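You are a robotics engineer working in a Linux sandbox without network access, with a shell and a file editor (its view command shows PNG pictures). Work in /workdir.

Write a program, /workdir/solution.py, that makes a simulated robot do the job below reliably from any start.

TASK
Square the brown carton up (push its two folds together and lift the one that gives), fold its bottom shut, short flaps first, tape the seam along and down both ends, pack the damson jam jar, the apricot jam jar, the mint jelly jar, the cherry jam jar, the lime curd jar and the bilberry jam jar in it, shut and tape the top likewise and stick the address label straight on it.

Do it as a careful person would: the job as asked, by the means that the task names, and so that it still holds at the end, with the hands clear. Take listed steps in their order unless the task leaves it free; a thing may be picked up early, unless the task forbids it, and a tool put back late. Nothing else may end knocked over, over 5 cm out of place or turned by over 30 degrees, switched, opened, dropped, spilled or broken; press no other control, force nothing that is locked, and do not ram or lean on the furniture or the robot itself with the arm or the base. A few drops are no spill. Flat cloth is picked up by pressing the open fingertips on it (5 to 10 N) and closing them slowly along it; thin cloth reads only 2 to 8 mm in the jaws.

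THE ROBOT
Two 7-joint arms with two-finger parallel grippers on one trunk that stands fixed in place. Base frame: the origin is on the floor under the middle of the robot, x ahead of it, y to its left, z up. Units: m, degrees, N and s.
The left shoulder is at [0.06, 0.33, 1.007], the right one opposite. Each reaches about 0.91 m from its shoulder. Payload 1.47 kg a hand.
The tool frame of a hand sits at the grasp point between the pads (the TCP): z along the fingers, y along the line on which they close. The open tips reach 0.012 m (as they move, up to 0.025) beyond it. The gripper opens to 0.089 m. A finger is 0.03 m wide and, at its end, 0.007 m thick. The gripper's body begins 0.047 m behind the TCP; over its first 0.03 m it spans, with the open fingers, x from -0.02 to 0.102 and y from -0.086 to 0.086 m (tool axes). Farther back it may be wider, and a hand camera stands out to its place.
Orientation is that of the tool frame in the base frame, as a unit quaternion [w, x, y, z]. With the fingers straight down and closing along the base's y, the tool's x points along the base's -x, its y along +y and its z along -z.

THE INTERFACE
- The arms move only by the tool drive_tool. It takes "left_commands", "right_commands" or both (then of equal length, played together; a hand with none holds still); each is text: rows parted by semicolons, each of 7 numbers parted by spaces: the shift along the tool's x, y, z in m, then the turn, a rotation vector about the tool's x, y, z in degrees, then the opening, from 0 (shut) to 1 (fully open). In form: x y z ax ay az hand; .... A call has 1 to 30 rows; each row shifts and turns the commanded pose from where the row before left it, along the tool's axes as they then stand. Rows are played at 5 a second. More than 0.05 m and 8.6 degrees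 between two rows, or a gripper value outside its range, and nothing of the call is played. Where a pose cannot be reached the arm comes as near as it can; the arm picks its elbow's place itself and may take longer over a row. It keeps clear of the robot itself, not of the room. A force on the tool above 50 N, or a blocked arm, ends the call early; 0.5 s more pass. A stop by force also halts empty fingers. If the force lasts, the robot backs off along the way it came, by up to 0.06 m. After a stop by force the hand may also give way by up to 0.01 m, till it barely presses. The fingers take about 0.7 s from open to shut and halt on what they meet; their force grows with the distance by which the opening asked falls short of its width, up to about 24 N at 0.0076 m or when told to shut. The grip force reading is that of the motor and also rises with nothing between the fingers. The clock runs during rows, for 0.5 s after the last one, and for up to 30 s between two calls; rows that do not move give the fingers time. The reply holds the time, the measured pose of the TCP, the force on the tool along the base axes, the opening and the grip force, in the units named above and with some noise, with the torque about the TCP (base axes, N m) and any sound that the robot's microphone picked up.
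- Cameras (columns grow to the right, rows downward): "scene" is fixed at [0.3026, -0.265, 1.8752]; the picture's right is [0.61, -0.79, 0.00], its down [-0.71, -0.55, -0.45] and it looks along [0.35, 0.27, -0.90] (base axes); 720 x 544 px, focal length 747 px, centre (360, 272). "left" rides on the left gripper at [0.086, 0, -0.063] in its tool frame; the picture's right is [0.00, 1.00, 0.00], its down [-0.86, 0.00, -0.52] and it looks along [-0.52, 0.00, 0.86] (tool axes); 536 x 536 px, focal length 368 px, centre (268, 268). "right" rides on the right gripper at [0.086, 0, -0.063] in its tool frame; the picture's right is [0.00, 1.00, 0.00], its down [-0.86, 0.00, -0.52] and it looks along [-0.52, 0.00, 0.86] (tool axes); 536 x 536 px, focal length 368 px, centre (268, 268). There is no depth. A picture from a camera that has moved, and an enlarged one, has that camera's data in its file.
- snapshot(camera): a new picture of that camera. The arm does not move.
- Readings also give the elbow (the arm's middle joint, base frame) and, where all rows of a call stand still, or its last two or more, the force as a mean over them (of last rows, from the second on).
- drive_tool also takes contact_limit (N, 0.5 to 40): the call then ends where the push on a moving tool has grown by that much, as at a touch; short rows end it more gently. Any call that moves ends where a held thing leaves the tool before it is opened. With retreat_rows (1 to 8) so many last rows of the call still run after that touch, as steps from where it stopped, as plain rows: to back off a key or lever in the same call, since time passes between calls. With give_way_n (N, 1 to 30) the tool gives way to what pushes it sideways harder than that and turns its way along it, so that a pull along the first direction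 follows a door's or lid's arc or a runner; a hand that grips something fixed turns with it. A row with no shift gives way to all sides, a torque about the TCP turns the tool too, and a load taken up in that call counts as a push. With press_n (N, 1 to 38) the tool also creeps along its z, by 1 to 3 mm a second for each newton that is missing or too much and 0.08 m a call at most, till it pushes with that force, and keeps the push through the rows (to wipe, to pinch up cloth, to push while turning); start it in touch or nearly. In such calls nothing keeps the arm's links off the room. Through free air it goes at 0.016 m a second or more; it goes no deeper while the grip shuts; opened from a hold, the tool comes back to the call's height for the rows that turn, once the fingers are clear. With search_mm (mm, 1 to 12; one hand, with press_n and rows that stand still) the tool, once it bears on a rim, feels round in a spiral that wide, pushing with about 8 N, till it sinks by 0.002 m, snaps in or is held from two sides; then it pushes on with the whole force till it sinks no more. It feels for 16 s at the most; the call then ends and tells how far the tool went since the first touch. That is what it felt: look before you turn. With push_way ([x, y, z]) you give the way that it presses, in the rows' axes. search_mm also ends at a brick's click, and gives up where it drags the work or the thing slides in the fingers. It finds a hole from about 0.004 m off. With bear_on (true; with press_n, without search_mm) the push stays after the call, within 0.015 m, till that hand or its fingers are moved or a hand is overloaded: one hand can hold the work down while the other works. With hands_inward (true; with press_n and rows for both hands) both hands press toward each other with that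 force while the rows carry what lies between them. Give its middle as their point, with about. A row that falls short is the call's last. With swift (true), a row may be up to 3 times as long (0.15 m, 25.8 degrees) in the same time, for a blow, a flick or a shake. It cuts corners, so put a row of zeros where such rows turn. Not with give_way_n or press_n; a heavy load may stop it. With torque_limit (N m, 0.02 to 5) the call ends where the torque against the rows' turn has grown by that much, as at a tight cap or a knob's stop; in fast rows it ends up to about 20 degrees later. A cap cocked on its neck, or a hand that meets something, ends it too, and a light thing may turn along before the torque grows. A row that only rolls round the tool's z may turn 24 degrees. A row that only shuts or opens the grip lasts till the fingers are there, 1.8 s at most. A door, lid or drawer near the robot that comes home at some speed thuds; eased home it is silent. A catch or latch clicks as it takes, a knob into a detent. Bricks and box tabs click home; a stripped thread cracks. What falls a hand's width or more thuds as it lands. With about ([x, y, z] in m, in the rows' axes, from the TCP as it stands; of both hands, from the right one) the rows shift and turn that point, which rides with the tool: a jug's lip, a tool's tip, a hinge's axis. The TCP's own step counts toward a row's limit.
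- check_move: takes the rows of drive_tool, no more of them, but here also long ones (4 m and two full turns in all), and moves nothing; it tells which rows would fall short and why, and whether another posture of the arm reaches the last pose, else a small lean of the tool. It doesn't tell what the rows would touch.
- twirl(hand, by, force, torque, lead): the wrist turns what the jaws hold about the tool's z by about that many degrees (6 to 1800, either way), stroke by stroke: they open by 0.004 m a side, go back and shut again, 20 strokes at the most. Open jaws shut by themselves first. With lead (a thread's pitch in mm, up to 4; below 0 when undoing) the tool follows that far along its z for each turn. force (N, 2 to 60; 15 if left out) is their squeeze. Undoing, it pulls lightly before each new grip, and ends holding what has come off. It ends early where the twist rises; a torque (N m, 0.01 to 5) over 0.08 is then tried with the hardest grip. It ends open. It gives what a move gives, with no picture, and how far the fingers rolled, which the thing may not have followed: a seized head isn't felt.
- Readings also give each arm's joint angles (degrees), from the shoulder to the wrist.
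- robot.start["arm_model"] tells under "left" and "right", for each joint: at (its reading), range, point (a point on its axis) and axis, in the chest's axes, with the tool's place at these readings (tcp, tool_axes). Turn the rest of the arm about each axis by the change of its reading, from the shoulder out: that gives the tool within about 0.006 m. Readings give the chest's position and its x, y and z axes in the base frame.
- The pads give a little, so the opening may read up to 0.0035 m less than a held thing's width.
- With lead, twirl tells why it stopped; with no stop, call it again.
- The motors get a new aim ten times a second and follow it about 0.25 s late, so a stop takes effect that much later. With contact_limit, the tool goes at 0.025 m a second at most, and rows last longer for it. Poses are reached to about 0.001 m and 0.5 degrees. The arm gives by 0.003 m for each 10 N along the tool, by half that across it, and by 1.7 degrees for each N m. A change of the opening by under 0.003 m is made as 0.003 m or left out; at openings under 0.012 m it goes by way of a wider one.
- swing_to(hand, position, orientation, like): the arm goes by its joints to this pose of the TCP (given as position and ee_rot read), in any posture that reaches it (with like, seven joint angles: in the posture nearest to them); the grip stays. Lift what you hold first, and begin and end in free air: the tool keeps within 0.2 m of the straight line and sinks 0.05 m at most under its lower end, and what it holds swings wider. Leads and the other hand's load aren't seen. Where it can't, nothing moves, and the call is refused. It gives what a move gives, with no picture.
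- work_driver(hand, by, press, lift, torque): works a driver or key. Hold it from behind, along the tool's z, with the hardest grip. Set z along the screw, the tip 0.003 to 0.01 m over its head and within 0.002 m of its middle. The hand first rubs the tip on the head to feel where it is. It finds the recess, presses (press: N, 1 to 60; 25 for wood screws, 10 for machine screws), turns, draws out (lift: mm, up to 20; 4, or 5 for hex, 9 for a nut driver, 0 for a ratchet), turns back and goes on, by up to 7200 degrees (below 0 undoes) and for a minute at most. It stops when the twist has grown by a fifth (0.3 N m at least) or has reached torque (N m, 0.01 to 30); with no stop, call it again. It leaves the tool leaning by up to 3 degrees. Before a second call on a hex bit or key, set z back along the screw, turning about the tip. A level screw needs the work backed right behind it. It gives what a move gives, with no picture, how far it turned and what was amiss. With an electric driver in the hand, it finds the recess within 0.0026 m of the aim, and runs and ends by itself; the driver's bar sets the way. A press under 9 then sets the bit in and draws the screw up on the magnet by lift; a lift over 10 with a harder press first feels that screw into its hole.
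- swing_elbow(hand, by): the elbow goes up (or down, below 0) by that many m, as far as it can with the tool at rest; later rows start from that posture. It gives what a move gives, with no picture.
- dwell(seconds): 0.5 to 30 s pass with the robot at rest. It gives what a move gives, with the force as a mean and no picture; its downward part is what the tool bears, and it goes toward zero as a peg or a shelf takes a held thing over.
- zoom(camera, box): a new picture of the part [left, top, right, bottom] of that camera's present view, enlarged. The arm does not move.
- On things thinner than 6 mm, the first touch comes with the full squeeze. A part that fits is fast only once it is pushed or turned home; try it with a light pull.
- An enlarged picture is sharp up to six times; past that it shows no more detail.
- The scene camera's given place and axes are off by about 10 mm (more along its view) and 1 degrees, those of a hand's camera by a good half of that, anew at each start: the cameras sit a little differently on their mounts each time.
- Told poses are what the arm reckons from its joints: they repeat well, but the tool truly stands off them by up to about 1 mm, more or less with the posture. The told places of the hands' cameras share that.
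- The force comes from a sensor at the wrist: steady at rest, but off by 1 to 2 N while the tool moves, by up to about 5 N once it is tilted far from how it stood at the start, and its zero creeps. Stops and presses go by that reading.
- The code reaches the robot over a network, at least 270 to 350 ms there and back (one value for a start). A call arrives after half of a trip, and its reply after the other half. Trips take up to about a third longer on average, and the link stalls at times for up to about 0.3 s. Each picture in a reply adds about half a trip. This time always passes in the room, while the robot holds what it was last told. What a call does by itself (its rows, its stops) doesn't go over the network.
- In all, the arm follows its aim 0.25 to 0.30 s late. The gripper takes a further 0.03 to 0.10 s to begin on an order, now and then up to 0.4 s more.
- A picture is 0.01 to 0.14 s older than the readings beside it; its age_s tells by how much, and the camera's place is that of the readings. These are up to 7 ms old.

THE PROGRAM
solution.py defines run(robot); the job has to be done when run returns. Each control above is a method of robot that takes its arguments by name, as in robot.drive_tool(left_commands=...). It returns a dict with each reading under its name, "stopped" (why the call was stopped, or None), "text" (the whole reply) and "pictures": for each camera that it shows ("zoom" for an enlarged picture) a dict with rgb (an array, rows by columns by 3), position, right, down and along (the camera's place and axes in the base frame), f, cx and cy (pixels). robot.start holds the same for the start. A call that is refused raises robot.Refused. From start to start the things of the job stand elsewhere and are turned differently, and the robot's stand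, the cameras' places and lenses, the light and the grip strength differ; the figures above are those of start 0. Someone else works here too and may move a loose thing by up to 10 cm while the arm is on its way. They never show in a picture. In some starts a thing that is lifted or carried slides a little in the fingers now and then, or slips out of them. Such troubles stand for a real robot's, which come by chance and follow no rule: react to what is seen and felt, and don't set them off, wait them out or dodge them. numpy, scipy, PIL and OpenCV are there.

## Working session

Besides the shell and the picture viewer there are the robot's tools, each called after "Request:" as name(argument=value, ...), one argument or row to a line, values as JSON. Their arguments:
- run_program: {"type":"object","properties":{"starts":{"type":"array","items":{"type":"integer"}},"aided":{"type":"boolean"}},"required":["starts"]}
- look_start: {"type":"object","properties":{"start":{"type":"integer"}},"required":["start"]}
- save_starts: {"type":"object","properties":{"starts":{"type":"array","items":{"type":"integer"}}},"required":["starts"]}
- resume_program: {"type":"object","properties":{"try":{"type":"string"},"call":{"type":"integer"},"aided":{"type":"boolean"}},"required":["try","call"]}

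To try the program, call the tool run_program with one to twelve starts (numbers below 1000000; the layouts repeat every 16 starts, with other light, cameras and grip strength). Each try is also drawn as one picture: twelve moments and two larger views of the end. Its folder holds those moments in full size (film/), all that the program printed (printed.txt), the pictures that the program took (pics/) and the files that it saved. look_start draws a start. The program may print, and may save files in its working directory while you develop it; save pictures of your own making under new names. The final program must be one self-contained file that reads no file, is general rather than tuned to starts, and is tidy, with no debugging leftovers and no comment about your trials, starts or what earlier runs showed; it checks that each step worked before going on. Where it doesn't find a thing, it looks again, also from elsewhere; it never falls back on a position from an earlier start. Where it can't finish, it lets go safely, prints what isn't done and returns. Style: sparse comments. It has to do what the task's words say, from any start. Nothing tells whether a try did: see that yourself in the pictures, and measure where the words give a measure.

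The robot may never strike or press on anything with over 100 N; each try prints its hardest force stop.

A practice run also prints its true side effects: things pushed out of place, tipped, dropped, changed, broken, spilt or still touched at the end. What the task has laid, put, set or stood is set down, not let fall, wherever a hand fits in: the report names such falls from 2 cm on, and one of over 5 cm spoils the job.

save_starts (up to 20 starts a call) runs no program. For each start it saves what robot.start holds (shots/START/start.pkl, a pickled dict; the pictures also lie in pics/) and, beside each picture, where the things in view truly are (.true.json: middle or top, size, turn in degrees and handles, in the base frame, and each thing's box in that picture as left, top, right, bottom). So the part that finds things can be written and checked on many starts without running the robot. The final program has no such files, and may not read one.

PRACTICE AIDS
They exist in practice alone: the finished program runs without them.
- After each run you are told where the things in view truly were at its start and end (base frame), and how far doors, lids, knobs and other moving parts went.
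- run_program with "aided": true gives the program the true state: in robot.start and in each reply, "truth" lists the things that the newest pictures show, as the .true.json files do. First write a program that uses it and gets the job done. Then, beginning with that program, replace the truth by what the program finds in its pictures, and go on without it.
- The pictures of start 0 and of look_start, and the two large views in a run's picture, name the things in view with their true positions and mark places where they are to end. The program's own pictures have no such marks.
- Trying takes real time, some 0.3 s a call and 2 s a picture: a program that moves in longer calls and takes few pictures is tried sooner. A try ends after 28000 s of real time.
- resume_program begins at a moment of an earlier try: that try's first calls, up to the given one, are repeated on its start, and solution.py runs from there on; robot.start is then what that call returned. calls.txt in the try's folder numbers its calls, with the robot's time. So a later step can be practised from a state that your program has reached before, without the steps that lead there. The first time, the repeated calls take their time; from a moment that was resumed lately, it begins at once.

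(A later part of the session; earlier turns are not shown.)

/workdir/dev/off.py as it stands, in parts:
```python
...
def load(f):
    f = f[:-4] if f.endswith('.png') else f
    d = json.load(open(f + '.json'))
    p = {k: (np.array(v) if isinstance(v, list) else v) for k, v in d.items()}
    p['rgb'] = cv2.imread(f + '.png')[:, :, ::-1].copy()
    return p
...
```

```bash
cd /workdir; cat dev/lib0.py | head -150; for r in 010 011 015 019 020; do echo "=== $r"; awk '/^def run/,0' runs/${r}_start7/solution.py; done
```

```text
import re
import numpy as np
import cv2
from scipy.spatial.transform import Rotation as Rot
from scipy.optimize import least_squares

A = np.array
norm = np.linalg.norm
X, Y, Z = np.eye(3)
TABLE = 0.74


def unit(v):
    v = A(v, float)
    return v / np.linalg.norm(v)


def rot(axis, deg):
    return Rot.from_rotvec(unit(axis) * np.radians(deg)).as_matrix()


def frame(z, x=None, y=None):
    """Tool axes as columns, from the fingers' direction and one more axis."""
    z = unit(z)
    if x is None:
        x = unit(np.cross(y, z))
    else:
        x = unit(x - z * np.dot(x, z))
    return np.column_stack([x, np.cross(z, x), z])


def quat(R):
    x, y, z, w = Rot.from_matrix(R).as_quat()
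    return [float(w), float(x), float(y), float(z)]


def mat(q):
    return Rot.from_quat([q[1], q[2], q[3], q[0]]).as_matrix()


DOWN = frame(-Z, x=-X)


class Bot:
    def __init__(self, robot):
        self.r = robot
        self.last = robot.start
        self.open = {h: None for h in ('left', 'right')}
        self.n = 0
        self.shoulder = {h: A(self.last['chest position']) + [0.06, s * 0.33, 0] for h, s in (('left', 1), ('right', -1))}
        for h in self.open:
            self.open[h] = float(np.clip(self.last[h + '_opening'] / 0.0888, 0, 1))
        self.aim = {h: self.pose(h) for h in self.open}

    def call(self, name, **kw):
        out = getattr(self.r, name)(**kw)
        self.n += 1
        if 'left_position' in out:
            self.last = out
        return out

    def pose(self, h):
        return A(self.last[h + '_position']), mat(self.last[h + '_ee_rot'])

    def force(self, h):
        return A(self.last.get(h + '_mean force', self.last[h + '_wrist_force']))

    def stretch(self, h, p, R):
        return p - 0.247 * R[:, 2] - self.shoulder[h]

    def spread(self, paths, step, turn):
        """Cuts the way into single rows, drawing the wrist in where a turn would carry it out of reach."""
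        poses = {h: [(*self.aim[h], self.open[h])] for h in paths}
        for goals in zip(*paths.values()):
            legs, m = {}, 1
            for h, g in zip(paths, goals):
                a = poses[h][-1]
                g = [x if y is None else y for x, y in zip(a, tuple(g) + (None,) * 3)]
                rv = Rot.from_matrix(a[1].T @ g[1]).as_rotvec()
                legs[h] = a, g, rv
                m = max(m, int(np.ceil(max(norm(g[0] - a[0]) / step, np.degrees(norm(rv)) / turn) - 1e-6)))
            for h, (a, g, rv) in legs.items():
                most = max(0.675, norm(self.stretch(h, *a[:2])), norm(self.stretch(h, *g[:2])))
                for t in np.arange(1, m + 1) / m:
                    p, R = a[0] + t * (g[0] - a[0]), a[1] @ Rot.from_rotvec(t * rv).as_matrix()
                    w = self.stretch(h, p, R)
                    poses[h].append((p - w * max(0, 1 - most / norm(w)), R, a[2] + t * (g[2] - a[2])))
        return poses

    def path(self, paths, step=0.04, turn=8.0, hold=0, **kw):
        """paths: hand -> list of (p, R, opening); lists are of equal length."""
        poses = self.spread(paths, step, turn)
        rows = {}
        for h, P in poses.items():
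            P += [P[-1]] * hold
            rows[h] = [' '.join('%.5f' % v for v in (*(a[1].T @ (c[0] - a[0])), *Rot.from_matrix(a[1].T @ c[1]).as_rotvec(degrees=True), c[2])) for a, c in zip(P, P[1:])]
        total = len(rows[h])
        for s in range(0, total, 30):
            out = self.call('drive_tool', **{h + '_commands': ';'.join(rows[h][s:s + 30]) for h in paths}, **kw)
            short = 'out of reach' in out['text']
            at = re.search(r'stopped in row (\d+)', out['text'])
            done = min(s + (int(at[1]) if at else 30), total)
            free = out['stopped'] or short or 'press_n' in kw or 'give_way_n' in kw
            for h, P in poses.items():
                p, R, self.open[h] = P[done]
                self.aim[h] = self.pose(h) if free else (p, R)
            if short or out['stopped'] and 'passed its limit' in out['text']:
                self.show('HARD')
                raise SystemExit
            if out['stopped']:
                # a stop takes the push off both hands
                idle = {h: self.aim[h] for h in self.aim if h not in paths and norm(self.aim[h][0] - self.pose(h)[0]) > 0.0015}
                self.aim = {h: self.pose(h) for h in self.aim}
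                if 'left the tool' in out['stopped']:
                    print('RESUME', self.n)
                    rest = {h: P[done:] for h, P in poses.items()}
                    rest.update({h: [a] * (total + 1 - done) for h, a in idle.items()})
                    return self.path(rest, max(step, 0.01) * 1.1, turn * 1.05, **kw)
                if idle:
                    self.path({h: [a] for h, a in idle.items()})
                break
        return out

    def move(self, h, p=None, R=None, o=None, **kw):
        return self.path({h: [(p, R, o)]}, **kw)

    def swing(self, h, p, R, like=None):
        kw = {} if like is None else {'like': [float(v) for v in like]}
        out = self.call('swing_to', hand=h, position=[float(v) for v in p], orientation=quat(R), **kw)
        self.aim[h] = self.pose(h) if out['stopped'] else (A(p, float), R)
        return out

    def snap(self, cam):
        return self.call('snapshot', camera=cam)['pictures'][cam]

    def zoom(self, cam, box):
        return self.call('zoom', camera=cam, box=[int(v) for v in box])['pictures']['zoom']

    def show(self, tag='', hands=('left', 'right')):
        L = self.last
        s = '[%d t=%.0f] %s' % (self.n, L['clock'], tag)
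        f = lambda v, k: ' '.join(('%.' + str(k) + 'f') % x for x in v)
        for h in hands:
            s += ' | %s %s e(%s) F(%s) o=%.1f' % (h[0].upper(), f(L[h + '_position'], 3), f(1000 * (self.pose(h)[0] - self.aim[h][0]), 1), f(self.force(h), 1), 1000 * L[h + '_opening'])
        if L.get('stopped'):
            s += ' STOP'
        known = ('clock', 'left_', 'right_', 'chest', 'left joints', 'right joints')
        extra = [l[:130] for l in L['text'].split('\n') if l and not l.startswith(known) and 'as much as was asked' not in l]
        print(s, *extra)

=== 010
def run(robot):
    import time; t0 = time.time()
    b = Bot(robot)
    (expA if abs(b.pose('left')[0][0] - 0.42) < 0.002 else expB)(b)
    print(t0, time.time())
=== 011
def run(robot):
    b = Bot(robot)
    (expA if b.pose('left')[0][2] < 0.9 else expB)(b)
=== 015
def run(robot):
    b = Bot(robot)
    C = A([0.612, -0.006, 0.828]); o = 0.6
    def both(C, Q, t, pen):
        return {h: wallpose(C + Q @ A([0, s * 0.122, 0]), Q @ (-s * Y), Q @ -Z, t, o, pen, 1) + (o,) for h, s in (('left', 1), ('right', -1))}
    def go(L, **kw):
        return b.path({h: [x[h] for x in L] for h in ('left', 'right')}, **kw)
    I = np.eye(3)
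    p, R = b.aim['right']
    b.move('right', p + [0, -.05, .05])
    g = both(C + [0, 0, .15], I, 28, -.04)
    b.move('right', g['right'][0], frame(-Z, x=X)); b.show('a')
    go([g]); b.show('b'); print(b.last['left_joint angles'], b.last['right_joint angles'])
    go([both(C, I, 28, -.04)]); b.snap('scene'); angles(b)
    go([both(C, I, 28, .005)], step=0.008, hold=2); b.show('squeeze'); angles(b)
    go([both(C + [0, 0, .12], I, 15, .005)], step=0.02, hold=2); b.show('lift'); angles(b)
    C2 = A([0.60, 0.0, 0.74 + 0.137])
    go([both(C + [0, 0, .12], rot(Y, a), 15 * (1 - a / 90), .005) for a in np.linspace(0, 90, 16)[1:]], hold=2); b.show('turn'); angles(b); print(b.last['left_joint angles'], b.last['right_joint angles'])
    go([both(C2 + [0, 0, .01], rot(Y, 90), 0, .005)], step=.02)
    go([both(C2, rot(Y, 90), 0, .005)], step=.004, hold=2); b.show('down'); b.snap('scene'); angles(b)
    save(b, 'down')
    go([both(C2, rot(Y, 90), 0, -.04)], step=.008, hold=2); b.show('free'); angles(b)
    b.snap('scene'); angles(b)
    save(b, 'free')
=== 019
def run(robot):
    b = Bot(robot)
    restore(b, 15, 'free'); b.n = 40
    C = A([0.603, 0.0, 0.876])
    H = {'left': 1, 'right': -1}
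    def go(L, **kw):
        return b.path({h: [x[h] for x in L] for h in H}, **kw)
    def pinch(C, yaw, o, up=0.0, ang=0, lean=1):
        Q = rot(Z, yaw)
        out = {}
        for h, s in H.items():
            F = rot(Y, s * ang)
            R = Q @ F @ frame(A([0, -(0.3 if s > 0 else -0.15) * lean, -1]), x=-Y)
            out[h] = (C + Q @ (A([s * 0.087, 0, 0.0505]) + F @ A([0, 0, 0.0865 + up])), R, o)
        return out
    go([{h: (b.aim[h][0] + [0, 0, 0.2], None, 0.5) for h in H}])
    g = pinch(C, 0, 0.5, 0.06)
    go([{h: (g[h][0] + [0, H[h] * 0.15, 0], g[h][1]) for h in H}, g]); b.show('above'); print(b.last['left_joint angles'], b.last['right_joint angles'])
    go([pinch(C, 0, 0.5)], step=0.02)
    go([pinch(C, 0, 0)], hold=4); b.show('pinch'); b.snap('scene'); angles(b)
    C2 = A([0.57, 0.03, 0.876])
    go([pinch(C + (C2 - C) * k + [0, 0, 0.012], 90 * k, 0, lean=1 - k) for k in np.linspace(0, 1, 16)], hold=1); b.show('turned'); angles(b)
    go([pinch(C2, 90, 0, lean=0)], step=0.006, hold=2); b.show('down'); angles(b); print(b.last['left_joint angles'], b.last['right_joint angles'])
    save(b, 'turned')
    go([pinch(C2, 90, 0.15, lean=0)])
    for a0, a1 in ((0, 30), (30, 60), (60, 75), (75, 35)):
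        go([pinch(C2, 90, 0.15, ang=a, lean=0) for a in np.linspace(a0, a1, 6)[1:]], hold=2); b.show(a1); angles(b)
    go([pinch(C2, 90, 0.5, ang=35, lean=0), pinch(C2, 90, 0.5, 0.06, ang=35, lean=0)], step=0.02); b.snap('scene'); angles(b)
    save(b, 'spread')
=== 020
def run(robot):
    b = Bot(robot)
    restore(b, 19, 'spread')
    C = A([0.567, 0.031, 0.876])
    H = {'left': 1, 'right': -1}
    def go(L, **kw):
        return b.path({h: [x[h] for x in L] for h in H}, **kw)
    def on(out, off, ang, r):
        short = abs(out[0]) > 0.5
        a = np.radians(ang)
        n = out * np.cos(a) + Z * np.sin(a)
        return C + out * (0.121 if short else 0.087) + off + Z * (0.047 if short else 0.0505) + r * (Z * np.cos(a) - out * np.sin(a)) + 0.002 * n, n
    RH = frame(rot(X, -22) @ -Z, x=-Y)
    RN = frame(rot(Y, -55) @ -Z, x=Z)
    def shorts(a, gap=0.0):
        P, n = on(X, Y * 0.022, a, 0.073)
        p, R, _ = touch(P, n, RH, 0, gap)
        p = p + RH[:, 2] * 0.013 - X * 0.0444
        return {'left': (p, R, 1), 'right': touch(*on(-X, Y * 0.01, a, 0.055), RN, 0, gap)}
    g = shorts(0, 0.02)
    go([{h: (b.aim[h][0] + [0, 0, 0.03],) for h in H}, {'left': (g['left'][0] + [-.03, .1, .06], RH, 1), 'right': (g['right'][0] + [-.02, -.12, .1], RN, 0)},
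        {'left': (g['left'][0] + [0, 0, .05],), 'right': (g['right'][0] + [-.02, 0, .03],)}, g]); b.show('ready'); print(b.last['left_joint angles'], b.last['right_joint angles'])
    b.snap('scene'); angles(b)
    for a0, a1 in ((0, 45), (45, 97)):
        go([shorts(a) for a in np.linspace(a0, a1, 7)], hold=2); b.show(a1); angles(b)
    b.snap('left')
    RR = frame(rot(X, 55) @ -Z, x=X)
    fa = lambda a, gap=0.0: touch(*on(-Y, X * -0.02, a, 0.07), RR, 0, gap)
    p = b.aim['right'][0]
    b.path({'right': [(p + [-.06, 0, .04],), (p + [-.08, -.22, .05], RR), (fa(-35, 0.03)[0] + [0, -.04, 0],), fa(-35, 0.015)]}); b.show('ready'); b.snap('scene'); angles(b)
    for a0, a1 in ((-35, 0), (0, 40), (40, 80)):
        b.path({'right': [fa(a) for a in np.linspace(a0, a1, 5)]}, hold=2); b.show(a1); angles(b)
    b.snap('left'); save(b, 'A')
    RL = frame(rot(X, -55) @ -Z, x=X)
    fb = lambda a, gap=0.0: touch(*on(Y, X * -0.02, a, 0.07), RL, 0, gap)
    p = b.aim['left'][0]
    b.path({'left': [(p - RH[:, 2] * 0.12,), (fb(-35, 0.05)[0] + [0, .04, .12], RL, 0), (fb(-35, 0.03)[0] + [0, .03, 0],), fb(-35, 0.015)], 'right': [fa(80), fa(90), fa(93), fa(93)]}); b.show('ready'); b.snap('scene'); angles(b)
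    for a0, a1 in ((-35, 0), (0, 40), (40, 80)):
        b.path({'left': [fb(a) for a in np.linspace(a0, a1, 5)]}, hold=2); b.show(a1); angles(b)
    save(b, 'B')
    go([{'left': fb(a), 'right': fa(a)} for a in (70, 60, 50, 40, 30)], hold=2); angles(b)
    go([{h: (b.aim[h][0] + [0, 0.1 * H[h], 0.08],) for h in H}]); b.snap('scene'); angles(b)
    save(b, 'folded')
```

```bash
cd /workdir; for r in 021 024 027 029 032 033; do echo "=== $r"; awk '/^def run/,0' runs/${r}_start7/solution.py; done; grep -n "^def " runs/033_start7/solution.py
```

```text
=== 021
def run(robot):
    b = Bot(robot)
    restore(b, 20, 'folded')
    C = A([0.571, 0.031, 0.876]); Q = rot(Z, 4); u = Q @ X; v = Q @ Y
    R = frame(-Z, x=X)
    b.move('right', A([0.55, -0.42, 1.0]), R, 0.6); b.snap('right')
    T = truth(b); print(T['red tape gun'])
    ro = A(T['red tape gun']['centre']) + [0.141, -0.05, 0]; ro[2] = 0.769
    g = ro + [-0.186, 0.032, 0.003]
    b.path({'right': [(g + [0, 0, 0.08],), (g + [0, 0, 0.04],), (g + [0, 0, 0.02],), (g,)]})
    b.move('right', o=0, hold=4); b.show('shut', ['right'])
    b.move('right', g + [0, 0, 0.3], step=0.02, hold=2); b.show('lift', ['right'])
    RL = Q @ frame(rot(Y, -35) @ -Z, x=X)
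    P = C - 0.06 * u + [0, 0, 0.0525]
    b.move('left', *touch(P, Z, RL, 1, 0.1))
    b.path({'left': [touch(P, Z, RL, 1, 0.06), touch(P, Z, RL, 1, 0.03), touch(P, Z, RL, 0.6, 0.01), touch(P, Z, RL, 0.4, -0.006)]}, step=0.008, hold=2); b.show('hold', ['left']); b.snap('scene'); angles(b)
    b.move('left', *touch(P, Z, RL, 0.4, -0.011), step=0.008, hold=2); b.show('hold', ['left']); angles(b)
    b.move('right', *gunpose(C + 0.16 * u + [0, -0.2, 0.12], 0, -u))
    b.move('right', *gunpose(C + 0.16 * u + [0, 0, 0.12], 0, -u))
    b.move('right', *gunpose(C + 0.16 * u, 0, -u), hold=2); b.show('ready'); print(b.last['right_joint angles'], b.last['right_torque']); b.snap('scene'); print(truth(b).get('red tape gun')); angles(b)
    save(b, 'ready', ro=ro)
    look(b, C + 0.12 * u)
    for x in (0.138, 0.134, 0.130):
        b.move('right', *gunpose(C + x * u, 0, -u), step=0.005, hold=2); b.show(x); angles(b)
    for z in (0.02, 0.04):
        b.move('right', *gunpose(C + x * u + z * Z, 0, -u), step=0.005, hold=2); b.show(z); angles(b)
    look(b, C + 0.12 * u)
    b.path({'right': [gunpose(C + 0.122 * u + 0.051 * Z + 0.0105 * (u * np.cos(a) + Z * np.sin(a)), 0, -u) for a in np.radians([0, 30, 60, 90])]}, hold=2); b.show('corner'); angles(b)
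    for x in (0.09, 0.05):
        b.move('right', *gunpose(C + x * u + 0.061 * Z, 0, -u), step=0.008, hold=2); b.show(x); angles(b)
    look(b, C + 0.12 * u); b.snap('left')
    save(b, 'half', ro=ro)
=== 024
def run(robot):
    b = Bot(robot); b.n = 82
    C = A([0.571, 0.027, 0.876]); Q = rot(Z, 4); u = Q @ X; v = Q @ Y
    RL = Q @ frame(rot(Y, -35) @ -Z, x=X)
    P = C - 0.06 * u + [0, 0.004, 0.0525]
    b.aim['left'] = touch(P, Z, RL, 0.4, -0.011)[:2]; b.open = {'left': 0.4, 'right': 0}
    b.move('left', *touch(P, Z, RL, 0.4, -0.006))
    b.move('right', *gunpose(C + 0.07 * u + [0, -0.08, 0.12], 0, -u))
    b.move('right', *gunpose(C + 0.15 * u + [0, 0, 0.07], 15, -u))
    b.move('right', *gunpose(C + 0.145 * u, 3, -u), hold=2); b.show('ready'); print(b.last['right_joint angles'], b.last['right_torque']); b.snap('scene'); print(truth(b).get('red tape gun')); angles(b)
    save(b, 'ready')
    look(b, C + 0.12 * u)
    for x in (0.138, 0.134, 0.130):
        b.move('right', *gunpose(C + x * u, 3, -u), step=0.005, hold=2); b.show(x)
    for z in (0.02, 0.04):
        b.move('right', *gunpose(C + x * u + z * Z, 3, -u), step=0.005, hold=2); b.show(z)
    look(b, C + 0.12 * u)
    b.path({'right': [gunpose(C + 0.122 * u + 0.051 * Z + 0.0105 * (u * np.cos(a) + Z * np.sin(a)), 3, -u) for a in np.radians([0, 30, 60, 90])]}, hold=2); b.show('corner'); angles(b)
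    for x in (0.09, 0.05):
        b.move('right', *gunpose(C + x * u + 0.061 * Z, 3, -u), step=0.008, hold=2); b.show(x)
    look(b, C + 0.12 * u); b.snap('left')
    save(b, 'half')
=== 027
def run(robot):
    b = Bot(robot); restore(b, 24, 'ready')
    C = A([0.571, 0.027, 0.876]); Q = rot(Z, 4); u = Q @ X; v = Q @ Y
    for x in (0.132, 0.129, 0.126, 0.123, 0.120, 0.117, 0.114):
        out = b.move('right', *gunpose(C + x * u, 3, -u), step=0.005, hold=2); b.show(x, ['right']); print(out['right_torque'])
        if 'heard: rip' in out['text']: break
    b.move('right', *gunpose(C + x * u + 0.02 * Z, 3, -u), step=0.005, hold=2); b.show('up')
    b.snap('scene'); print(truth(b).get('red tape gun')); angles(b)
    save(b, 'up', x=x)
=== 029
def run(robot):
    b = Bot(robot); restore(b, 27, 'up')
    C = A([0.571, 0.027, 0.876]); Q = rot(Z, 4); u = Q @ X; v = Q @ Y
    G = lambda x, z, th: gunpose(C + x * u + z * Z, th, -u)
    b.path({'right': [G(.126, .048, 3), G(.123, .054, 3), G(.118, .057, 3), G(.10, .057, 3)]}, step=0.005, hold=2); b.show('corner'); angles(b)
    b.path({'right': [G(.06, .057, 10)]}, step=0.01, hold=2); b.show('top', ['right'])
    p, R = b.aim['left']
    RL = Q @ frame(rot(X, -35) @ -Z, x=-Y)
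    P = C + 0.02 * u + 0.0525 * Z
    b.path({'left': [(p + [-0.02, 0, 0.04],), (p + [0, 0.15, 0.06],), touch(P + 0.15 * v, Z, RL, 0.5, 0.06)]}); angles(b)
    b.path({'right': [G(-.09, .0565, 55)]}, step=0.01, hold=2); b.show('top', ['right'])
    b.path({'left': [touch(P, Z, RL, 0.5, 0.03), touch(P, Z, RL, 0.5, 0.005), touch(P, Z, RL, 0.5, -0.006)]}, hold=2); b.show('hold'); angles(b)
    b.path({'right': [G(-.118, .0565, 62), G(-.125, .054, 65), G(-.128, .048, 68)]}, step=0.005, hold=2); b.show('corner'); angles(b)
    b.path({'right': [G(-.128, .025, 70)]}, step=0.005, hold=2); b.show('down'); angles(b)
    b.path({'right': [G(-.128, .0, 70)]}, step=0.005, hold=2); b.show('down'); angles(b)
    save(b, 'down')
    for th in (55, 48, 42, 36, 30):
        out = b.path({'right': [G(-.128 - max(0, 45 - th) * 0.0003, .0, th)]}, hold=2); b.show(th, ['right']); print(out['right_torque'])
    look(b, C - 0.12 * u)
    for x in (0.14, 0.16, 0.19):
        b.path({'right': [G(-x, .0, 30)]}, hold=2); b.show(x, ['right'])
    look(b, C - 0.12 * u)
    save(b, 'cut')
=== 032
def run(robot):
    b = Bot(robot); b.n = 116; b.open['right'] = 0
    ro = restore(b, 21, 'ready')['ro']; b.n = 116; b.aim = {h: b.pose(h) for h in b.aim}; b.open = {'left': 1, 'right': 0}
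    g = A([0.587, -0.404, 0.775])
    b.move('right', g + [0, 0, 0.03])
    b.move('right', g + [0, 0, -0.01], step=0.005, contact_limit=3); b.show('down', ['right'])
    b.move('right', o=0.6, hold=2); b.move('right', b.aim['right'][0] + [0, 0, 0.25]); b.snap('right'); print(truth(b).get('red tape gun'))
    R = frame(-Z, x=X)
    b.move('left', A([0.45, 0.33, 1.05]), R)
    b.move('left', A([0.47, 0.333, 0.85]), rot(Z, 0) @ R)
    b.move('left', A([0.458, 0.333, 0.80]), o=0.8); b.move('left', o=0.4, hold=3); b.show('jar', ['left'])
    b.move('left', A([0.458, 0.333, 0.87]), hold=2); b.show('jar', ['left'])
    b.move('left', A([0.55, 0.6, 0.87])); b.move('left', A([0.55, 0.6, 0.81]))
    b.move('left', A([0.55, 0.6, 0.79]), step=0.005, contact_limit=2); b.move('left', o=0.8, hold=2); b.move('left', A([0.55, 0.6, 0.95]))
    save(b, 'clear')
    R = frame(rot(Y, 25) @ X, x=Y)
    E = A([0.573, 0.385, 0.816])
    b.move('left', E + [-0.06, 0.05, 0.12], frame(-Z, x=Y), 0.4); print(b.last['left_joint angles'])
    b.move('left', E + [-0.07, 0, 0.04], R); print(b.last['left_joint angles'])
    b.snap('left')
    save(b, 'near')
    g = E + [0.014, 0, -0.002] - R[:, 2] * 0.025
    b.path({'left': [(g - [0.03, 0, 0],), (g,)]}, step=0.01, hold=2); b.show('in', ['left']); b.snap('left')
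    b.move('left', o=0, hold=3); b.show('shut', ['left']); b.snap('left')
    b.move('left', g + [-0.02, 0, 0.02], step=0.006, hold=2); b.show('pull', ['left']); b.snap('left'); print(truth(b).get('address label'))
    b.move('left', g + [-0.08, 0, 0.05], step=0.01, hold=2); b.show('pull', ['left']); b.snap('left'); print(truth(b).get('address label'))
    b.move('left', g + [-0.08, 0, 0.2], step=0.02, hold=2); b.show('pull', ['left']); b.snap('left'); print(truth(b).get('address label'))
    save(b, 'held')
=== 033
def run(robot):
    b = Bot(robot); restore(b, 32, 'held')
    C = A([0.578, 0.031, 0.9285]); Q = rot(Z, 4); u = Q @ X; v = Q @ Y
    R = Q @ frame(rot(Y, 25) @ X, x=Y)
    L = C + 0.044 * v
    def lab():
        t = truth(b).get('address label')
        print('   ', t and (t['centre'], t['yaw'], t['tilt'], t['foot_top_z'], [k for k in t if k not in ('name', 'centre', 'yaw', 'tilt', 'foot_top_z', 'size', 'box')]))
    end = L - 0.019 * u - 0.051 * R[:, 2]
    first = L + (0.057 - 0.082) * u + 0.087 * Z
    b.move('left', first + [0, 0.2, 0.04], R); b.show('a', ['left']); print(b.last['left_joint angles'])
    b.move('left', first + [0, 0, 0.02], hold=2); b.show('b', ['left']); print(b.last['left_joint angles']); b.snap('left'); lab()
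    b.move('left', first - 0.003 * Z, step=0.008, hold=2); b.show('c', ['left']); b.snap('left'); lab()
    hinge0 = first + 0.051 * R[:, 2]
    far = L + 0.057 * u
    def at(a):
        return far + 0.076 * (-u * np.cos(np.radians(a)) + Z * np.sin(np.radians(a))) - 0.051 * R[:, 2]
    for a0, a1 in ((58, 30), (30, 10), (10, 1)):
        b.path({'left': [(at(a),) for a in np.linspace(a0, a1, 5)]}, hold=2); b.show(a1, ['left']); b.snap('left'); lab()
    save(b, 'laid')
    RR = Q @ frame(rot(X, 20) @ -Z, x=X)
    b.move('right', *touch(L + 0.035 * u - 0.2 * v, Z, RR, 0, 0.1))
    b.move('right', *touch(L + 0.035 * u, Z, RR, 0, 0.03))
    b.move('right', *touch(L + 0.035 * u, Z, RR, 0, -0.004), step=0.008, hold=2); b.show('press'); b.snap('left'); lab()
    b.move('left', o=0.12, hold=3); b.show('open'); b.snap('left'); lab()
    b.move('left', at(1) - 0.01 * u, step=0.004, hold=2); b.show('back'); b.snap('left'); lab()
    b.move('left', at(1) - 0.03 * u, step=0.004, hold=2); b.show('back'); b.snap('left'); lab()
    b.move('left', at(1) - 0.06 * u + 0.03 * Z, hold=2); b.show('back'); b.snap('left'); lab()
    save(b, 'let')
    b.move('right', *touch(L - 0.045 * u, Z, RR, 0, -0.003), step=0.008, hold=2); b.show('wipe'); b.snap('left'); lab()
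    b.move('right', *touch(L - 0.045 * u, Z, RR, 0.1, 0.1), hold=2); b.show('up'); b.snap('left'); b.snap('right'); lab()
    print([n for n in truth(b) if 'carton' not in n and 'jar' not in n])
13:def unit(v):
18:def rot(axis, deg):
22:def frame(z, x=None, y=None):
32:def quat(R):
37:def mat(q):
156:def look_pose(eye, target, right):
167:def project(pic, P):
173:def ray(pic, uv):
178:def on_plane(pic, uv, z):
186:def truth(b):
190:def angles(b):
203:def tip(o):
207:def save(b, name, **kw):
212:def restore(b, run, name):
218:def touch(P, n, R, o=0.0, gap=0.0):
224:def gunpose(roller, th, s):
230:def look(b, P, size=0.2):
237:def box(b):
244:def run(robot):
```

```bash
cd /workdir; sed -n 150,243p runs/033_start7/solution.py; echo ==== 010; awk '/^def expA/,/^def run/' runs/010_start7/solution.py; echo ==== 011;  awk '/^def expA/,/^def run/' runs/011_start7/solution.py; echo; grep -A14 "^def wallpose" runs/015_start7/solution.py; cat dev/layouts.py
```

```text
CAM_P = A([0.086, 0, -0.063])
CAM_ALONG = A([-0.5174, 0, 0.8557])


def look_pose(eye, target, right):
    """Tool pose that puts the hand camera at eye, looking at target."""
    al = unit(A(target) - A(eye))
    r = unit(right - al * np.dot(right, al))
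    d = np.cross(al, r)
    C = np.column_stack([r, d, al])
    Ct = np.column_stack([Y, np.cross(CAM_ALONG, Y), CAM_ALONG])
    R = C @ Ct.T
    return A(eye) - R @ CAM_P, R


def project(pic, P):
    d = np.asarray(P, float) - pic['position']
    z = d @ pic['along']
    return np.stack([pic['cx'] + pic['f'] * (d @ pic['right']) / z, pic['cy'] + pic['f'] * (d @ pic['down']) / z], -1)


def ray(pic, uv):
    uv = np.asarray(uv, float)
    return ((uv[..., :1] - pic['cx']) * pic['right'] + (uv[..., 1:] - pic['cy']) * pic['down']) / pic['f'] + pic['along']


def on_plane(pic, uv, z):
    d = ray(pic, uv)
    return pic['position'] + d * ((z - pic['position'][2]) / d[..., 2:])


import pickle, os


def truth(b):
    return {t['name']: t for t in b.last.get('truth', [])}


def angles(b):
    s = []
    for n, t in truth(b).items():
        if 'now' in t:
            w = n.split()[2:]
            s.append('%s%s=%.0f' % (w[0][0].upper(), w[1][0], t['now']))
    T = truth(b)
    if 'brown carton' in T:
        t = T['brown carton']
        s.append('root %s yaw %s tilt %s' % (t['centre'], t['yaw'], t.get('tilt')))
    print('     ', ' '.join(sorted(s)))


def tip(o):
    return float(np.interp(o, [0, .25, .5, .75, 1], [.025, .0248, .0235, .019, .012]))


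def save(b, name, **kw):
    pickle.dump(dict(kw, aim=b.aim, open=b.open, n=b.n), open(name + '.pkl', 'wb'))
    print('SAVED', name, 'at call', b.n)


def restore(b, run, name):
    import glob
    d = pickle.load(open(glob.glob('/workdir/runs/%03d_*/%s.pkl' % (run, name))[0], 'rb'))
    b.aim, b.open, b.n = d['aim'], d['open'], d['n']
    return d

def touch(P, n, R, o=0.0, gap=0.0):
    w = o * 0.0444 + 0.003
    reach = 0.012 * abs(R[:, 0] @ n) + w * abs(R[:, 1] @ n) + 0.004
    return A(P) - R[:, 2] * (tip(o) - 0.004) + A(n) * (reach + gap), R, o


def gunpose(roller, th, s):
    a = -np.sin(np.radians(th)) * s - np.cos(np.radians(th)) * Z
    c = -np.cross(s, Z)
    return A(roller) - 0.186 * a + 0.032 * np.cross(c, a) + 0.003 * c, frame(-c, x=a)


def look(b, P, size=0.2):
    pic = b.r.start['pictures'].get('scene') or b.snap('scene')
    u, v = project(pic, P)
    w = size * pic['f'] / np.linalg.norm(A(P) - pic['position'])
    b.zoom('scene', [max(0, u - w), max(0, v - w * .75), min(719, u + w), min(543, v + w * .75)])


def box(b):
    T = truth(b)
    t = T['brown carton']
    yaw = t['yaw']
    return A(T['brown carton inside']['top']), yaw


==== 010
def expA(b):
    cx, yl, yr = 0.605, 0.205, -0.205
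    o = 0.5
    RL = frame(-Z, x=-Y); RR = frame(-Z, x=-Y)
    b.swing('left', [cx, yl + 0.03, 0.95], RL, like=[0,0,0,90,0,90,0])
    b.swing('right', [cx, yr - 0.03, 0.95], RR, like=[0,0,0,90,0,90,0])
    b.path({'left': [(A([cx, yl + 0.024, 0.79]), RL, o)], 'right': [(A([cx, yr - 0.024, 0.79]), RR, o)]})
    b.path({'left': [(A([cx, yl + 0.024, 0.766]), RL, o)], 'right': [(A([cx, yr - 0.024, 0.766]), RR, o)]}, step=0.01)
    def poses(phi, pen):
        f = np.radians(phi)
        shift = 0.17 * (1 - np.cos(f)) * min(1, 0.6)
        fl = A([cx, yl - shift, 0.744])
        fr = fl + A([0, -0.24 - 0.17 * np.cos(f), 0.17 * np.sin(f) - 0.17 * np.sin(np.radians(2)) + 0.004])
        diag = np.degrees(np.arctan2(fr[2] - fl[2], fl[1] - fr[1]))
        R2 = rot(X, -diag) @ RR
        p2 = fr - R2 @ A([-0.015 + pen, 0, tip(o) - 0.006 - 0.01 * min(1, phi / 60)])
        t = max(0, phi - 45) * 0.9
        R1 = rot(X, -t) @ RL
        p1 = fl - R1 @ A([0.015, 0, tip(o)])
        p1[2] += 0.0025 + 0.74 - (p1 + R1 @ A([-0.015, 0, tip(o)]))[2]
        h = (p1 + R1 @ A([0.015, 0, tip(o)]))[2] - 0.744
        p1[1] -= pen + (h / np.tan(f) if phi > 45 else 0)
        return (p1, R1), (p2, R2)
    P = poses(2, 0.014)
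    b.path({'left': [P[0]], 'right': [P[1]]}, step=0.005); b.show('pinch')
    b.snap('scene')
    last = (2, 0.014)
    for phi in [(8, .014), (16, .014), (30, .01), (60, .005), (90, .003), (104, .003)]:
        P = [poses(*a) for a in np.linspace(last, phi, 7)[1:]]
        last = phi
        b.path({'left': [p[0] for p in P], 'right': [p[1] for p in P]})
        b.show('phi %d' % phi[0]); angles(b)
    save(b, 'sq')
    pl, Rl = b.aim['left']; pr, Rr = b.aim['right']
    b.path({'left': [(pl + [0, .02, .005],)], 'right': [(pr + [0, -.05, .03],)]}, step=0.008, hold=2); b.show('rel'); angles(b)
    b.call('dwell', seconds=3); angles(b)
    b.snap('scene'); angles(b)
    save(b, 'rel')


def expB(b):
    ro = A([0.769, -0.435, 0.769])
    R = frame(-Z, x=X)
    g = ro + [-0.186, 0.032, 0.003]
    b.swing('right', g + [0, 0, 0.15], R, like=[0,28,0,115,0,38,0]); print(b.last['right_joint angles'])
    b.move('right', g + [0, 0, 0.06], o=0.6); b.snap('right')
    b.move('right', g, step=0.02); b.show('down')
    b.move('right', o=0, hold=4); b.show('shut'); print(b.last['right_grip_force'])
    b.move('right', g + [0, 0, 0.12], step=0.02, hold=2); b.show('lift'); print(b.last['right_torque'], truth(b).get('red tape gun'))
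    b.snap('right'); b.snap('scene'); print(truth(b).get('red tape gun'))
    save(b, 'lift')
    def gunpose(roller, th):
        s = -X
        a = -np.sin(np.radians(th))*s - np.cos(np.radians(th))*Z
        c = -np.cross(s, Z)
        return A(roller) - 0.186*a + 0.032*np.cross(c, a) + 0.003 * c, frame(-c, x=a)
    b.move('right', g + [0, 0, 0.25])
    b.swing('right', *gunpose([0.68, -0.08, 0.83], 10), like=[-20, 62, 58, 66, 48, 58, 73]); b.show('work'); print(b.last['right_joint angles'], b.last['right_torque'])
    RL = frame(A([0, -np.sin(.35), -np.cos(.35)]), x=Y)
    b.swing('left', [0.63, 0.05, 0.85], RL, like=[0,40,0,90,0,90,90])
    b.move('left', A([0.63, 0.05, 0.78]))
    b.move('left', A([0.63, 0.05, 0.76]), step=0.004, contact_limit=5); b.show('hold')
    b.move('left', b.aim['left'][0] - [0, 0, 0.004], hold=2); b.show('hold')
    b.snap('left'); b.snap('scene'); print(truth(b).get('red tape gun'))
    save(b, 'work')
    b.move('right', *gunpose([0.68, -0.08, 0.78], 10))
    b.move('right', *gunpose([0.68, -0.08, 0.75], 10), step=0.004, contact_limit=4); b.show('touch')
    b.move('right', b.aim['right'][0] - [0, 0, 0.004], hold=2); b.show('press')
    b.snap('left')
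    for k in range(3):
        b.move('right', b.aim['right'][0] - [0.025, 0, 0], step=0.01, hold=2); b.show('drag'); print(b.last['right_torque'])
    b.snap('left')
    b.move('right', b.aim['right'][0] + [-0.02, 0, 0.015], step=0.01, hold=2); b.show('up'); print(b.last['right_torque'])
    b.snap('left'); b.snap('scene'); print([n for n in truth(b)])
    save(b, 'laid')


def run(robot):
==== 011
def expA(b):
    restore(b, 10, 'sq')
    b.snap('scene')
    pr, Rr = b.aim['right']; pl, Rl = b.aim['left']
    piv = A([0.605, 0.099 - 0.24, 0.744])
    def at(phi):
        return piv + 0.17 * A([0, -np.cos(np.radians(phi)), np.sin(np.radians(phi))])
    off = pr - at(104)
    b.path({'left': [(pl + [0, .03, .01],), (pl + [0, .12, .1],)], 'right': [(at(110) + off,), (at(112) + off,)]}, step=0.015); b.show('112'); angles(b)
    b.move('left', pl + [0, .2, .25])
    for phi in (120, 130, 140, 150):
        b.move('right', at(phi) + off, step=0.01, hold=2); b.show(phi, ['right']); angles(b)
    save(b, 'p150')
    for phi in (140, 130, 120, 110, 100, 90, 80):
        b.move('right', at(phi) + off + [0, 0, 0.001 * (140 - phi) / 4], step=0.015, hold=2); b.show(phi, ['right']); angles(b)
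    b.move('right', at(80) + off + [0, -.03, .06], hold=3); angles(b)


def expB(b):
    restore(b, 10, 'lift')
    def gunpose(roller, th):
        s = -X
        a = -np.sin(np.radians(th))*s - np.cos(np.radians(th))*Z
        c = -np.cross(s, Z)
        return A(roller) - 0.186*a + 0.032*np.cross(c, a) + 0.003 * c, frame(-c, x=a)
    b.move('right', b.aim['right'][0] + [0, 0, 0.15])
    b.move('right', *gunpose([0.66, -0.08, 0.86], 10)); b.show('work'); print(b.last['right_joint angles'], b.last['right_torque'])
    RL = frame(A([0, -np.sin(.35), -np.cos(.35)]), x=Y)
    b.swing('left', [0.63, 0.05, 0.85], RL, like=[0,40,0,90,0,90,90])
    b.move('left', A([0.63, 0.05, 0.78]))
    b.move('left', A([0.63, 0.05, 0.76]), step=0.004, contact_limit=5); b.show('hold')
    b.move('left', b.aim['left'][0] - [0, 0, 0.004], hold=2); b.show('hold')
    b.snap('left'); b.snap('scene'); print(truth(b).get('red tape gun'))
    save(b, 'work')
    b.move('right', *gunpose([0.68, -0.08, 0.78], 10))
    b.move('right', *gunpose([0.68, -0.08, 0.75], 10), step=0.004, contact_limit=4); b.show('touch')
    b.move('right', b.aim['right'][0] - [0, 0, 0.004], hold=2); b.show('press')
    b.snap('left')
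    for k in range(3):
        b.move('right', b.aim['right'][0] - [0.025, 0, 0], step=0.01, hold=2); b.show('drag'); print(b.last['right_torque'])
    b.snap('left')
    b.move('right', b.aim['right'][0] + [-0.02, 0, 0.015], step=0.01, hold=2); b.show('up'); print(b.last['right_torque'])
    b.snap('left'); b.snap('scene'); print([n for n in truth(b)])
    save(b, 'laid')


def run(robot):

def wallpose(P, n, w, t, o, pen, cam):
    """Fingertips on a wall at P (inward normal n), hand leaning by t toward -w; cam: +1 if the camera is on the -w side."""
    z = n * np.cos(np.radians(t)) + w * np.sin(np.radians(t))
    R = frame(z, x=-w * cam)
    side = np.sign(t) * 0.012
    return P - side * w + n * (pen - 0.004) - R @ A([side * cam, 0, tip(o) - 0.004]), R

def run(robot):
    b = Bot(robot)
    C = A([0.612, -0.006, 0.828]); o = 0.6
    def both(C, Q, t, pen):
        return {h: wallpose(C + Q @ A([0, s * 0.122, 0]), Q @ (-s * Y), Q @ -Z, t, o, pen, 1) + (o,) for h, s in (('left', 1), ('right', -1))}
    def go(L, **kw):
        return b.path({h: [x[h] for x in L] for h in ('left', 'right')}, **kw)
    I = np.eye(3)
import json,glob,numpy as np,cv2
def things(s):
    T={}
    for f in glob.glob('/workdir/shots/%d/pics/*.true.json'%s):
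        for t in json.load(open(f))['things']: T[t['name']]=t
    return T
if __name__=='__main__':
    ims=[]
    for s in range(16):
        T=things(s); im=np.full((230,400,3),255,np.uint8)
        px=lambda p:(int(200-p[1]*320),int(230-(p[0]-0.28)*320))
        def rect(c,sz,yaw,col):
            a=np.radians(yaw);u=np.array([np.cos(a),np.sin(a)]);v=np.array([-u[1],u[0]])
            cv2.polylines(im,[np.array([px(np.array(c[:2])+u*i*sz[0]/2+v*j*sz[1]/2) for i,j in((1,1),(1,-1),(-1,-1),(-1,1))])],True,col,1)
        for x in(.4,.5,.6,.7,.8): cv2.line(im,px((x,.6)),px((x,-.6)),(230,230,230))
        cv2.line(im,px((.3,0)),px((1,0)),(230,230,230))
        for n,t in T.items():
            if 'jar' in n: cv2.circle(im,px(t['centre']),8,(0,0,255),1); cv2.putText(im,n[:2],px(t['centre']),0,.3,(0,0,0))
            elif n in('label feeder','red tape gun','address label') : rect(t['centre'],t['size'],t['yaw'],(0,128,0))
            elif 'leaflet' in n or 'card' in n: rect(t['centre'],t['size'],t['yaw'],(200,0,0))
        t=T.get('brown carton inside'); 
        if t:
            a=np.radians(t['yaw']);u=np.array([np.cos(a),np.sin(a)]);v=np.array([-u[1],u[0]])
            c=np.array(t['top'][:2])+u*0.085+v*0.045
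            rect(c,(.41,.274),t['yaw'],(0,100,200)); cv2.putText(im,'%d: %.2f %.2f %d'%(s,*c,t['yaw']),(5,15),0,.45,(0,0,0))
        ims.append(im)
    cv2.imwrite('/workdir/tmp/a.png',np.vstack([np.hstack(ims[i:i+4]) for i in range(0,16,4)]))
    print(set(n for s in range(16) for n in things(s) if 'carton' not in n))
```

```bash
cd /workdir; ls runs/033_start7 runs/034_start0; cat runs/029_start7/printed.txt | cut -c1-260 | head -50; python3 - <<'E'
import json,glob
f=glob.glob('/workdir/shots/7/pics/*scene*.true.json')[0]
for t in json.load(open(f))['things']: print({k:v for k,v in t.items() if k!='box'})
E
```

```text
runs/033_start7:
calls.txt
film
film.png
laid.pkl
let.pkl
pics
printed.txt
solution.py

runs/034_start0:
calls.txt
film
film.png
pics
printed.txt
solution.py
[93 t=194] corner | L 0.501 0.025 0.957 e(1.5 -1.2 6.9) F(-1.2 0.8 14.2) o=36.0 | R 0.693 0.033 1.125 e(-0.0 -0.0 4.4) F(1.2 -3.2 0.9) o=22.1 heard: rip, rip, rip
      Bb=90 Bt=-0 Bw=88 Fb=90 Lb=90 Rb=90 root [0.578, -0.059, 0.876] yaw 4.0 tilt 90
[94 t=197] top | R 0.630 0.028 1.126 e(-0.7 -0.0 4.3) F(1.1 -3.1 1.5) o=22.1 heard: rip
RESUME stopped in row 3 (left hand): the held thing left the tool; the commanded pose is now the measured one | ['stopped in row 3 (left hand): the held thing left the tool; the commanded pose is now the measured one']
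      Bb=90 Bt=0 Bw=88 Fb=90 Lb=90 Rb=90 root [0.578, -0.058, 0.876] yaw 4.0 tilt 90
[98 t=211] top | R 0.347 0.009 1.070 e(-0.6 0.2 4.4) F(0.1 -3.5 -1.8) o=22.1
[99 t=213] hold | L 0.592 0.039 0.956 e(1.7 -0.8 6.8) F(-1.9 0.9 10.0) o=44.9 | R 0.347 0.009 1.070 e(-0.6 0.2 4.4) F(0.7 -3.9 -2.3) o=22.1
      Bb=90 Bt=-0 Bw=88 Fb=90 Lb=90 Rb=90 root [0.578, -0.058, 0.876] yaw 4.0 tilt 90
[100 t=218] corner | L 0.592 0.039 0.956 e(1.7 -0.8 6.8) F(-1.0 -0.3 10.2) o=44.4 | R 0.280 0.005 1.029 e(-3.5 0.7 5.3) F(-4.1 -3.5 0.5) o=22.1 heard: rip
      Bb=90 Bt=-0 Bw=88 Fb=90 Lb=90 Rb=90 root [0.578, -0.058, 0.876] yaw 4.0 tilt 90
[101 t=221] down | L 0.594 0.040 0.956 e(4.1 0.2 6.5) F(3.5 -0.3 8.0) o=44.9 | R 0.274 0.006 1.002 e(-6.0 2.1 7.8) F(-11.7 -4.0 7.3) o=24.8
      Bb=90 Bt=0 Bw=88 Fb=90 Lb=90 Rb=90 root [0.584, -0.057, 0.876] yaw 4.0 tilt 90
[102 t=223] down | L 0.594 0.040 0.956 e(4.1 0.0 6.5) F(2.4 -0.1 8.7) o=44.9 | R 0.279 0.004 0.974 e(-0.7 0.6 4.1) F(0.6 -3.3 -6.0) o=22.1
      Bb=90 Bt=0 Bw=88 Fb=90 Lb=90 Rb=90 root [0.586, -0.056, 0.876] yaw 4.0 tilt 90
SAVED down at call 102
[103 t=225] 55 | R 0.309 0.006 1.013 e(-0.6 -0.0 4.3) F(0.8 -3.1 -5.8) o=22.1
[0.24, 0.32, 0.08]
[104 t=226] 48 | R 0.326 0.006 1.028 e(-0.6 -0.5 4.1) F(0.8 -3.2 -5.9) o=22.1
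[0.24, 0.3, 0.03]
[105 t=228] 42 | R 0.341 0.008 1.039 e(-0.8 0.0 3.6) F(0.8 -3.4 -6.1) o=22.1
[0.27, 0.29, 0.07]
[106 t=229] 36 | R 0.357 0.009 1.049 e(-0.4 0.3 3.5) F(0.7 -3.4 -5.9) o=22.1
[0.26, 0.27, 0.03]
[107 t=231] 30 | R 0.373 0.011 1.057 e(-0.7 0.3 3.5) F(0.8 -3.2 -5.8) o=22.1 heard: snap
[0.23, 0.28, -0.02]
[109 t=233] 0.14 | R 0.366 0.010 1.057 e(-0.1 0.2 4.0) F(0.8 -3.3 -6.0) o=22.1
[110 t=234] 0.16 | R 0.346 0.008 1.057 e(-0.8 -0.3 3.8) F(0.6 -3.3 -6.0) o=22.1
[111 t=236] 0.19 | R 0.316 0.006 1.057 e(-0.5 0.1 3.6) F(0.4 -3.3 -6.0) o=22.1
SAVED cut at call 112
{'name': 'damson jam jar', 'centre': [0.458, 0.333, 0.772], 'size': [0.05, 0.05, 0.065], 'yaw': 129.0, 'tilt': 0, 'foot_top_z': [0.74, 0.805]}
{'name': 'brown carton inside', 'top': [0.56, 0.085, 0.828], 'size': [0.228, 0.158], 'yaw': -90.0}
{'name': 'apricot jam jar', 'centre': [0.779, 0.159, 0.772], 'size': [0.05, 0.05, 0.065], 'yaw': -10.0, 'tilt': 0, 'foot_top_z': [0.74, 0.805]}
{'name': 'mint jelly jar', 'centre': [0.763, 0.256, 0.772], 'size': [0.05, 0.05, 0.065], 'yaw': -133.0, 'tilt': 0, 'foot_top_z': [0.74, 0.805]}
{'name': 'cherry jam jar', 'centre': [0.784, -0.215, 0.772], 'size': [0.05, 0.05, 0.065], 'yaw': -85.0, 'tilt': 0, 'foot_top_z': [0.74, 0.805]}
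{'name': 'lime curd jar', 'centre': [0.489, -0.253, 0.772], 'size': [0.05, 0.05, 0.065], 'yaw': 7.0, 'tilt': 0, 'foot_top_z': [0.74, 0.805]}
{'name': 'bilberry jam jar', 'centre': [0.695, -0.262, 0.772], 'size': [0.05, 0.05, 0.065], 'yaw': -99.0, 'tilt': 0, 'foot_top_z': [0.74, 0.805]}
{'name': 'address label', 'centre': [0.63, 0.385, 0.816], 'size': [0.076, 0.114, 0.0], 'yaw': -90.0, 'tilt': 0, 'foot_top_z': [0.815, 0.816]}
{'name': 'brown carton left bottom flap', 'centre': [0.515, 0.12, 0.749], 'handles': [[0.48, 0.093, 0.75]], 'moves': 'turns', 'axis': [0.0, -1.0, 0.03], 'pivot': [0.558, 0.12, 0.749], 'now': 0.0, 'shut_open': [90.0, 0.0]}
{'name': 'brown carton back bottom flap', 'centre': [0.511, -0.085, 0.752], 'handles': [[0.476, -0.124, 0.752]], 'moves': 'turns', 'axis': [0.0, -1.0, 0.0], 'pivot': [0.554, -0.085, 0.752], 'now': 0.0, 'shut_open': [90.0, 0.0]}
{'name': 'brown carton front bottom flap', 'centre': [0.511, 0.085, 0.742], 'handles': [[0.476, 0.124, 0.742]], 'moves': 'turns', 'axis': [0.0, 1.0, 0.0], 'pivot': [0.554, 0.085, 0.742], 'now': 0.0, 'shut_open': [90.0, 0.0]}
{'name': 'brown carton left wall', 'centre': [0.605, 0.12, 0.749], 'moves': 'turns', 'axis': [-1.0, 0.0, 0.0], 'pivot': [0.605, 0.035, 0.75], 'now': 2.0, 'shut_open': [90.0, 0.0]}
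{'name': 'brown carton back wall', 'centre': [0.605, -0.085, 0.752], 'moves': 'turns', 'axis': [-1.0, 0.0, 0.0], 'pivot': [0.605, -0.205, 0.75], 'now': 178.0, 'shut_open': [90.0, 0.0]}
{'name': 'label feeder', 'centre': [0.656, 0.385, 0.777], 'size': [0.12, 0.118, 0.075], 'yaw': -90.0, 'tilt': 0, 'foot_top_z': [0.74, 0.815]}
{'name': 'brown carton left top flap', 'centre': [0.695, 0.12, 0.749], 'handles': [[0.73, 0.12, 0.749]], 'moves': 'turns', 'axis': [0.0, 1.0, -0.03], 'pivot': [0.652, 0.12, 0.749], 'now': 0.0, 'shut_open': [90.0, 0.0]}
```

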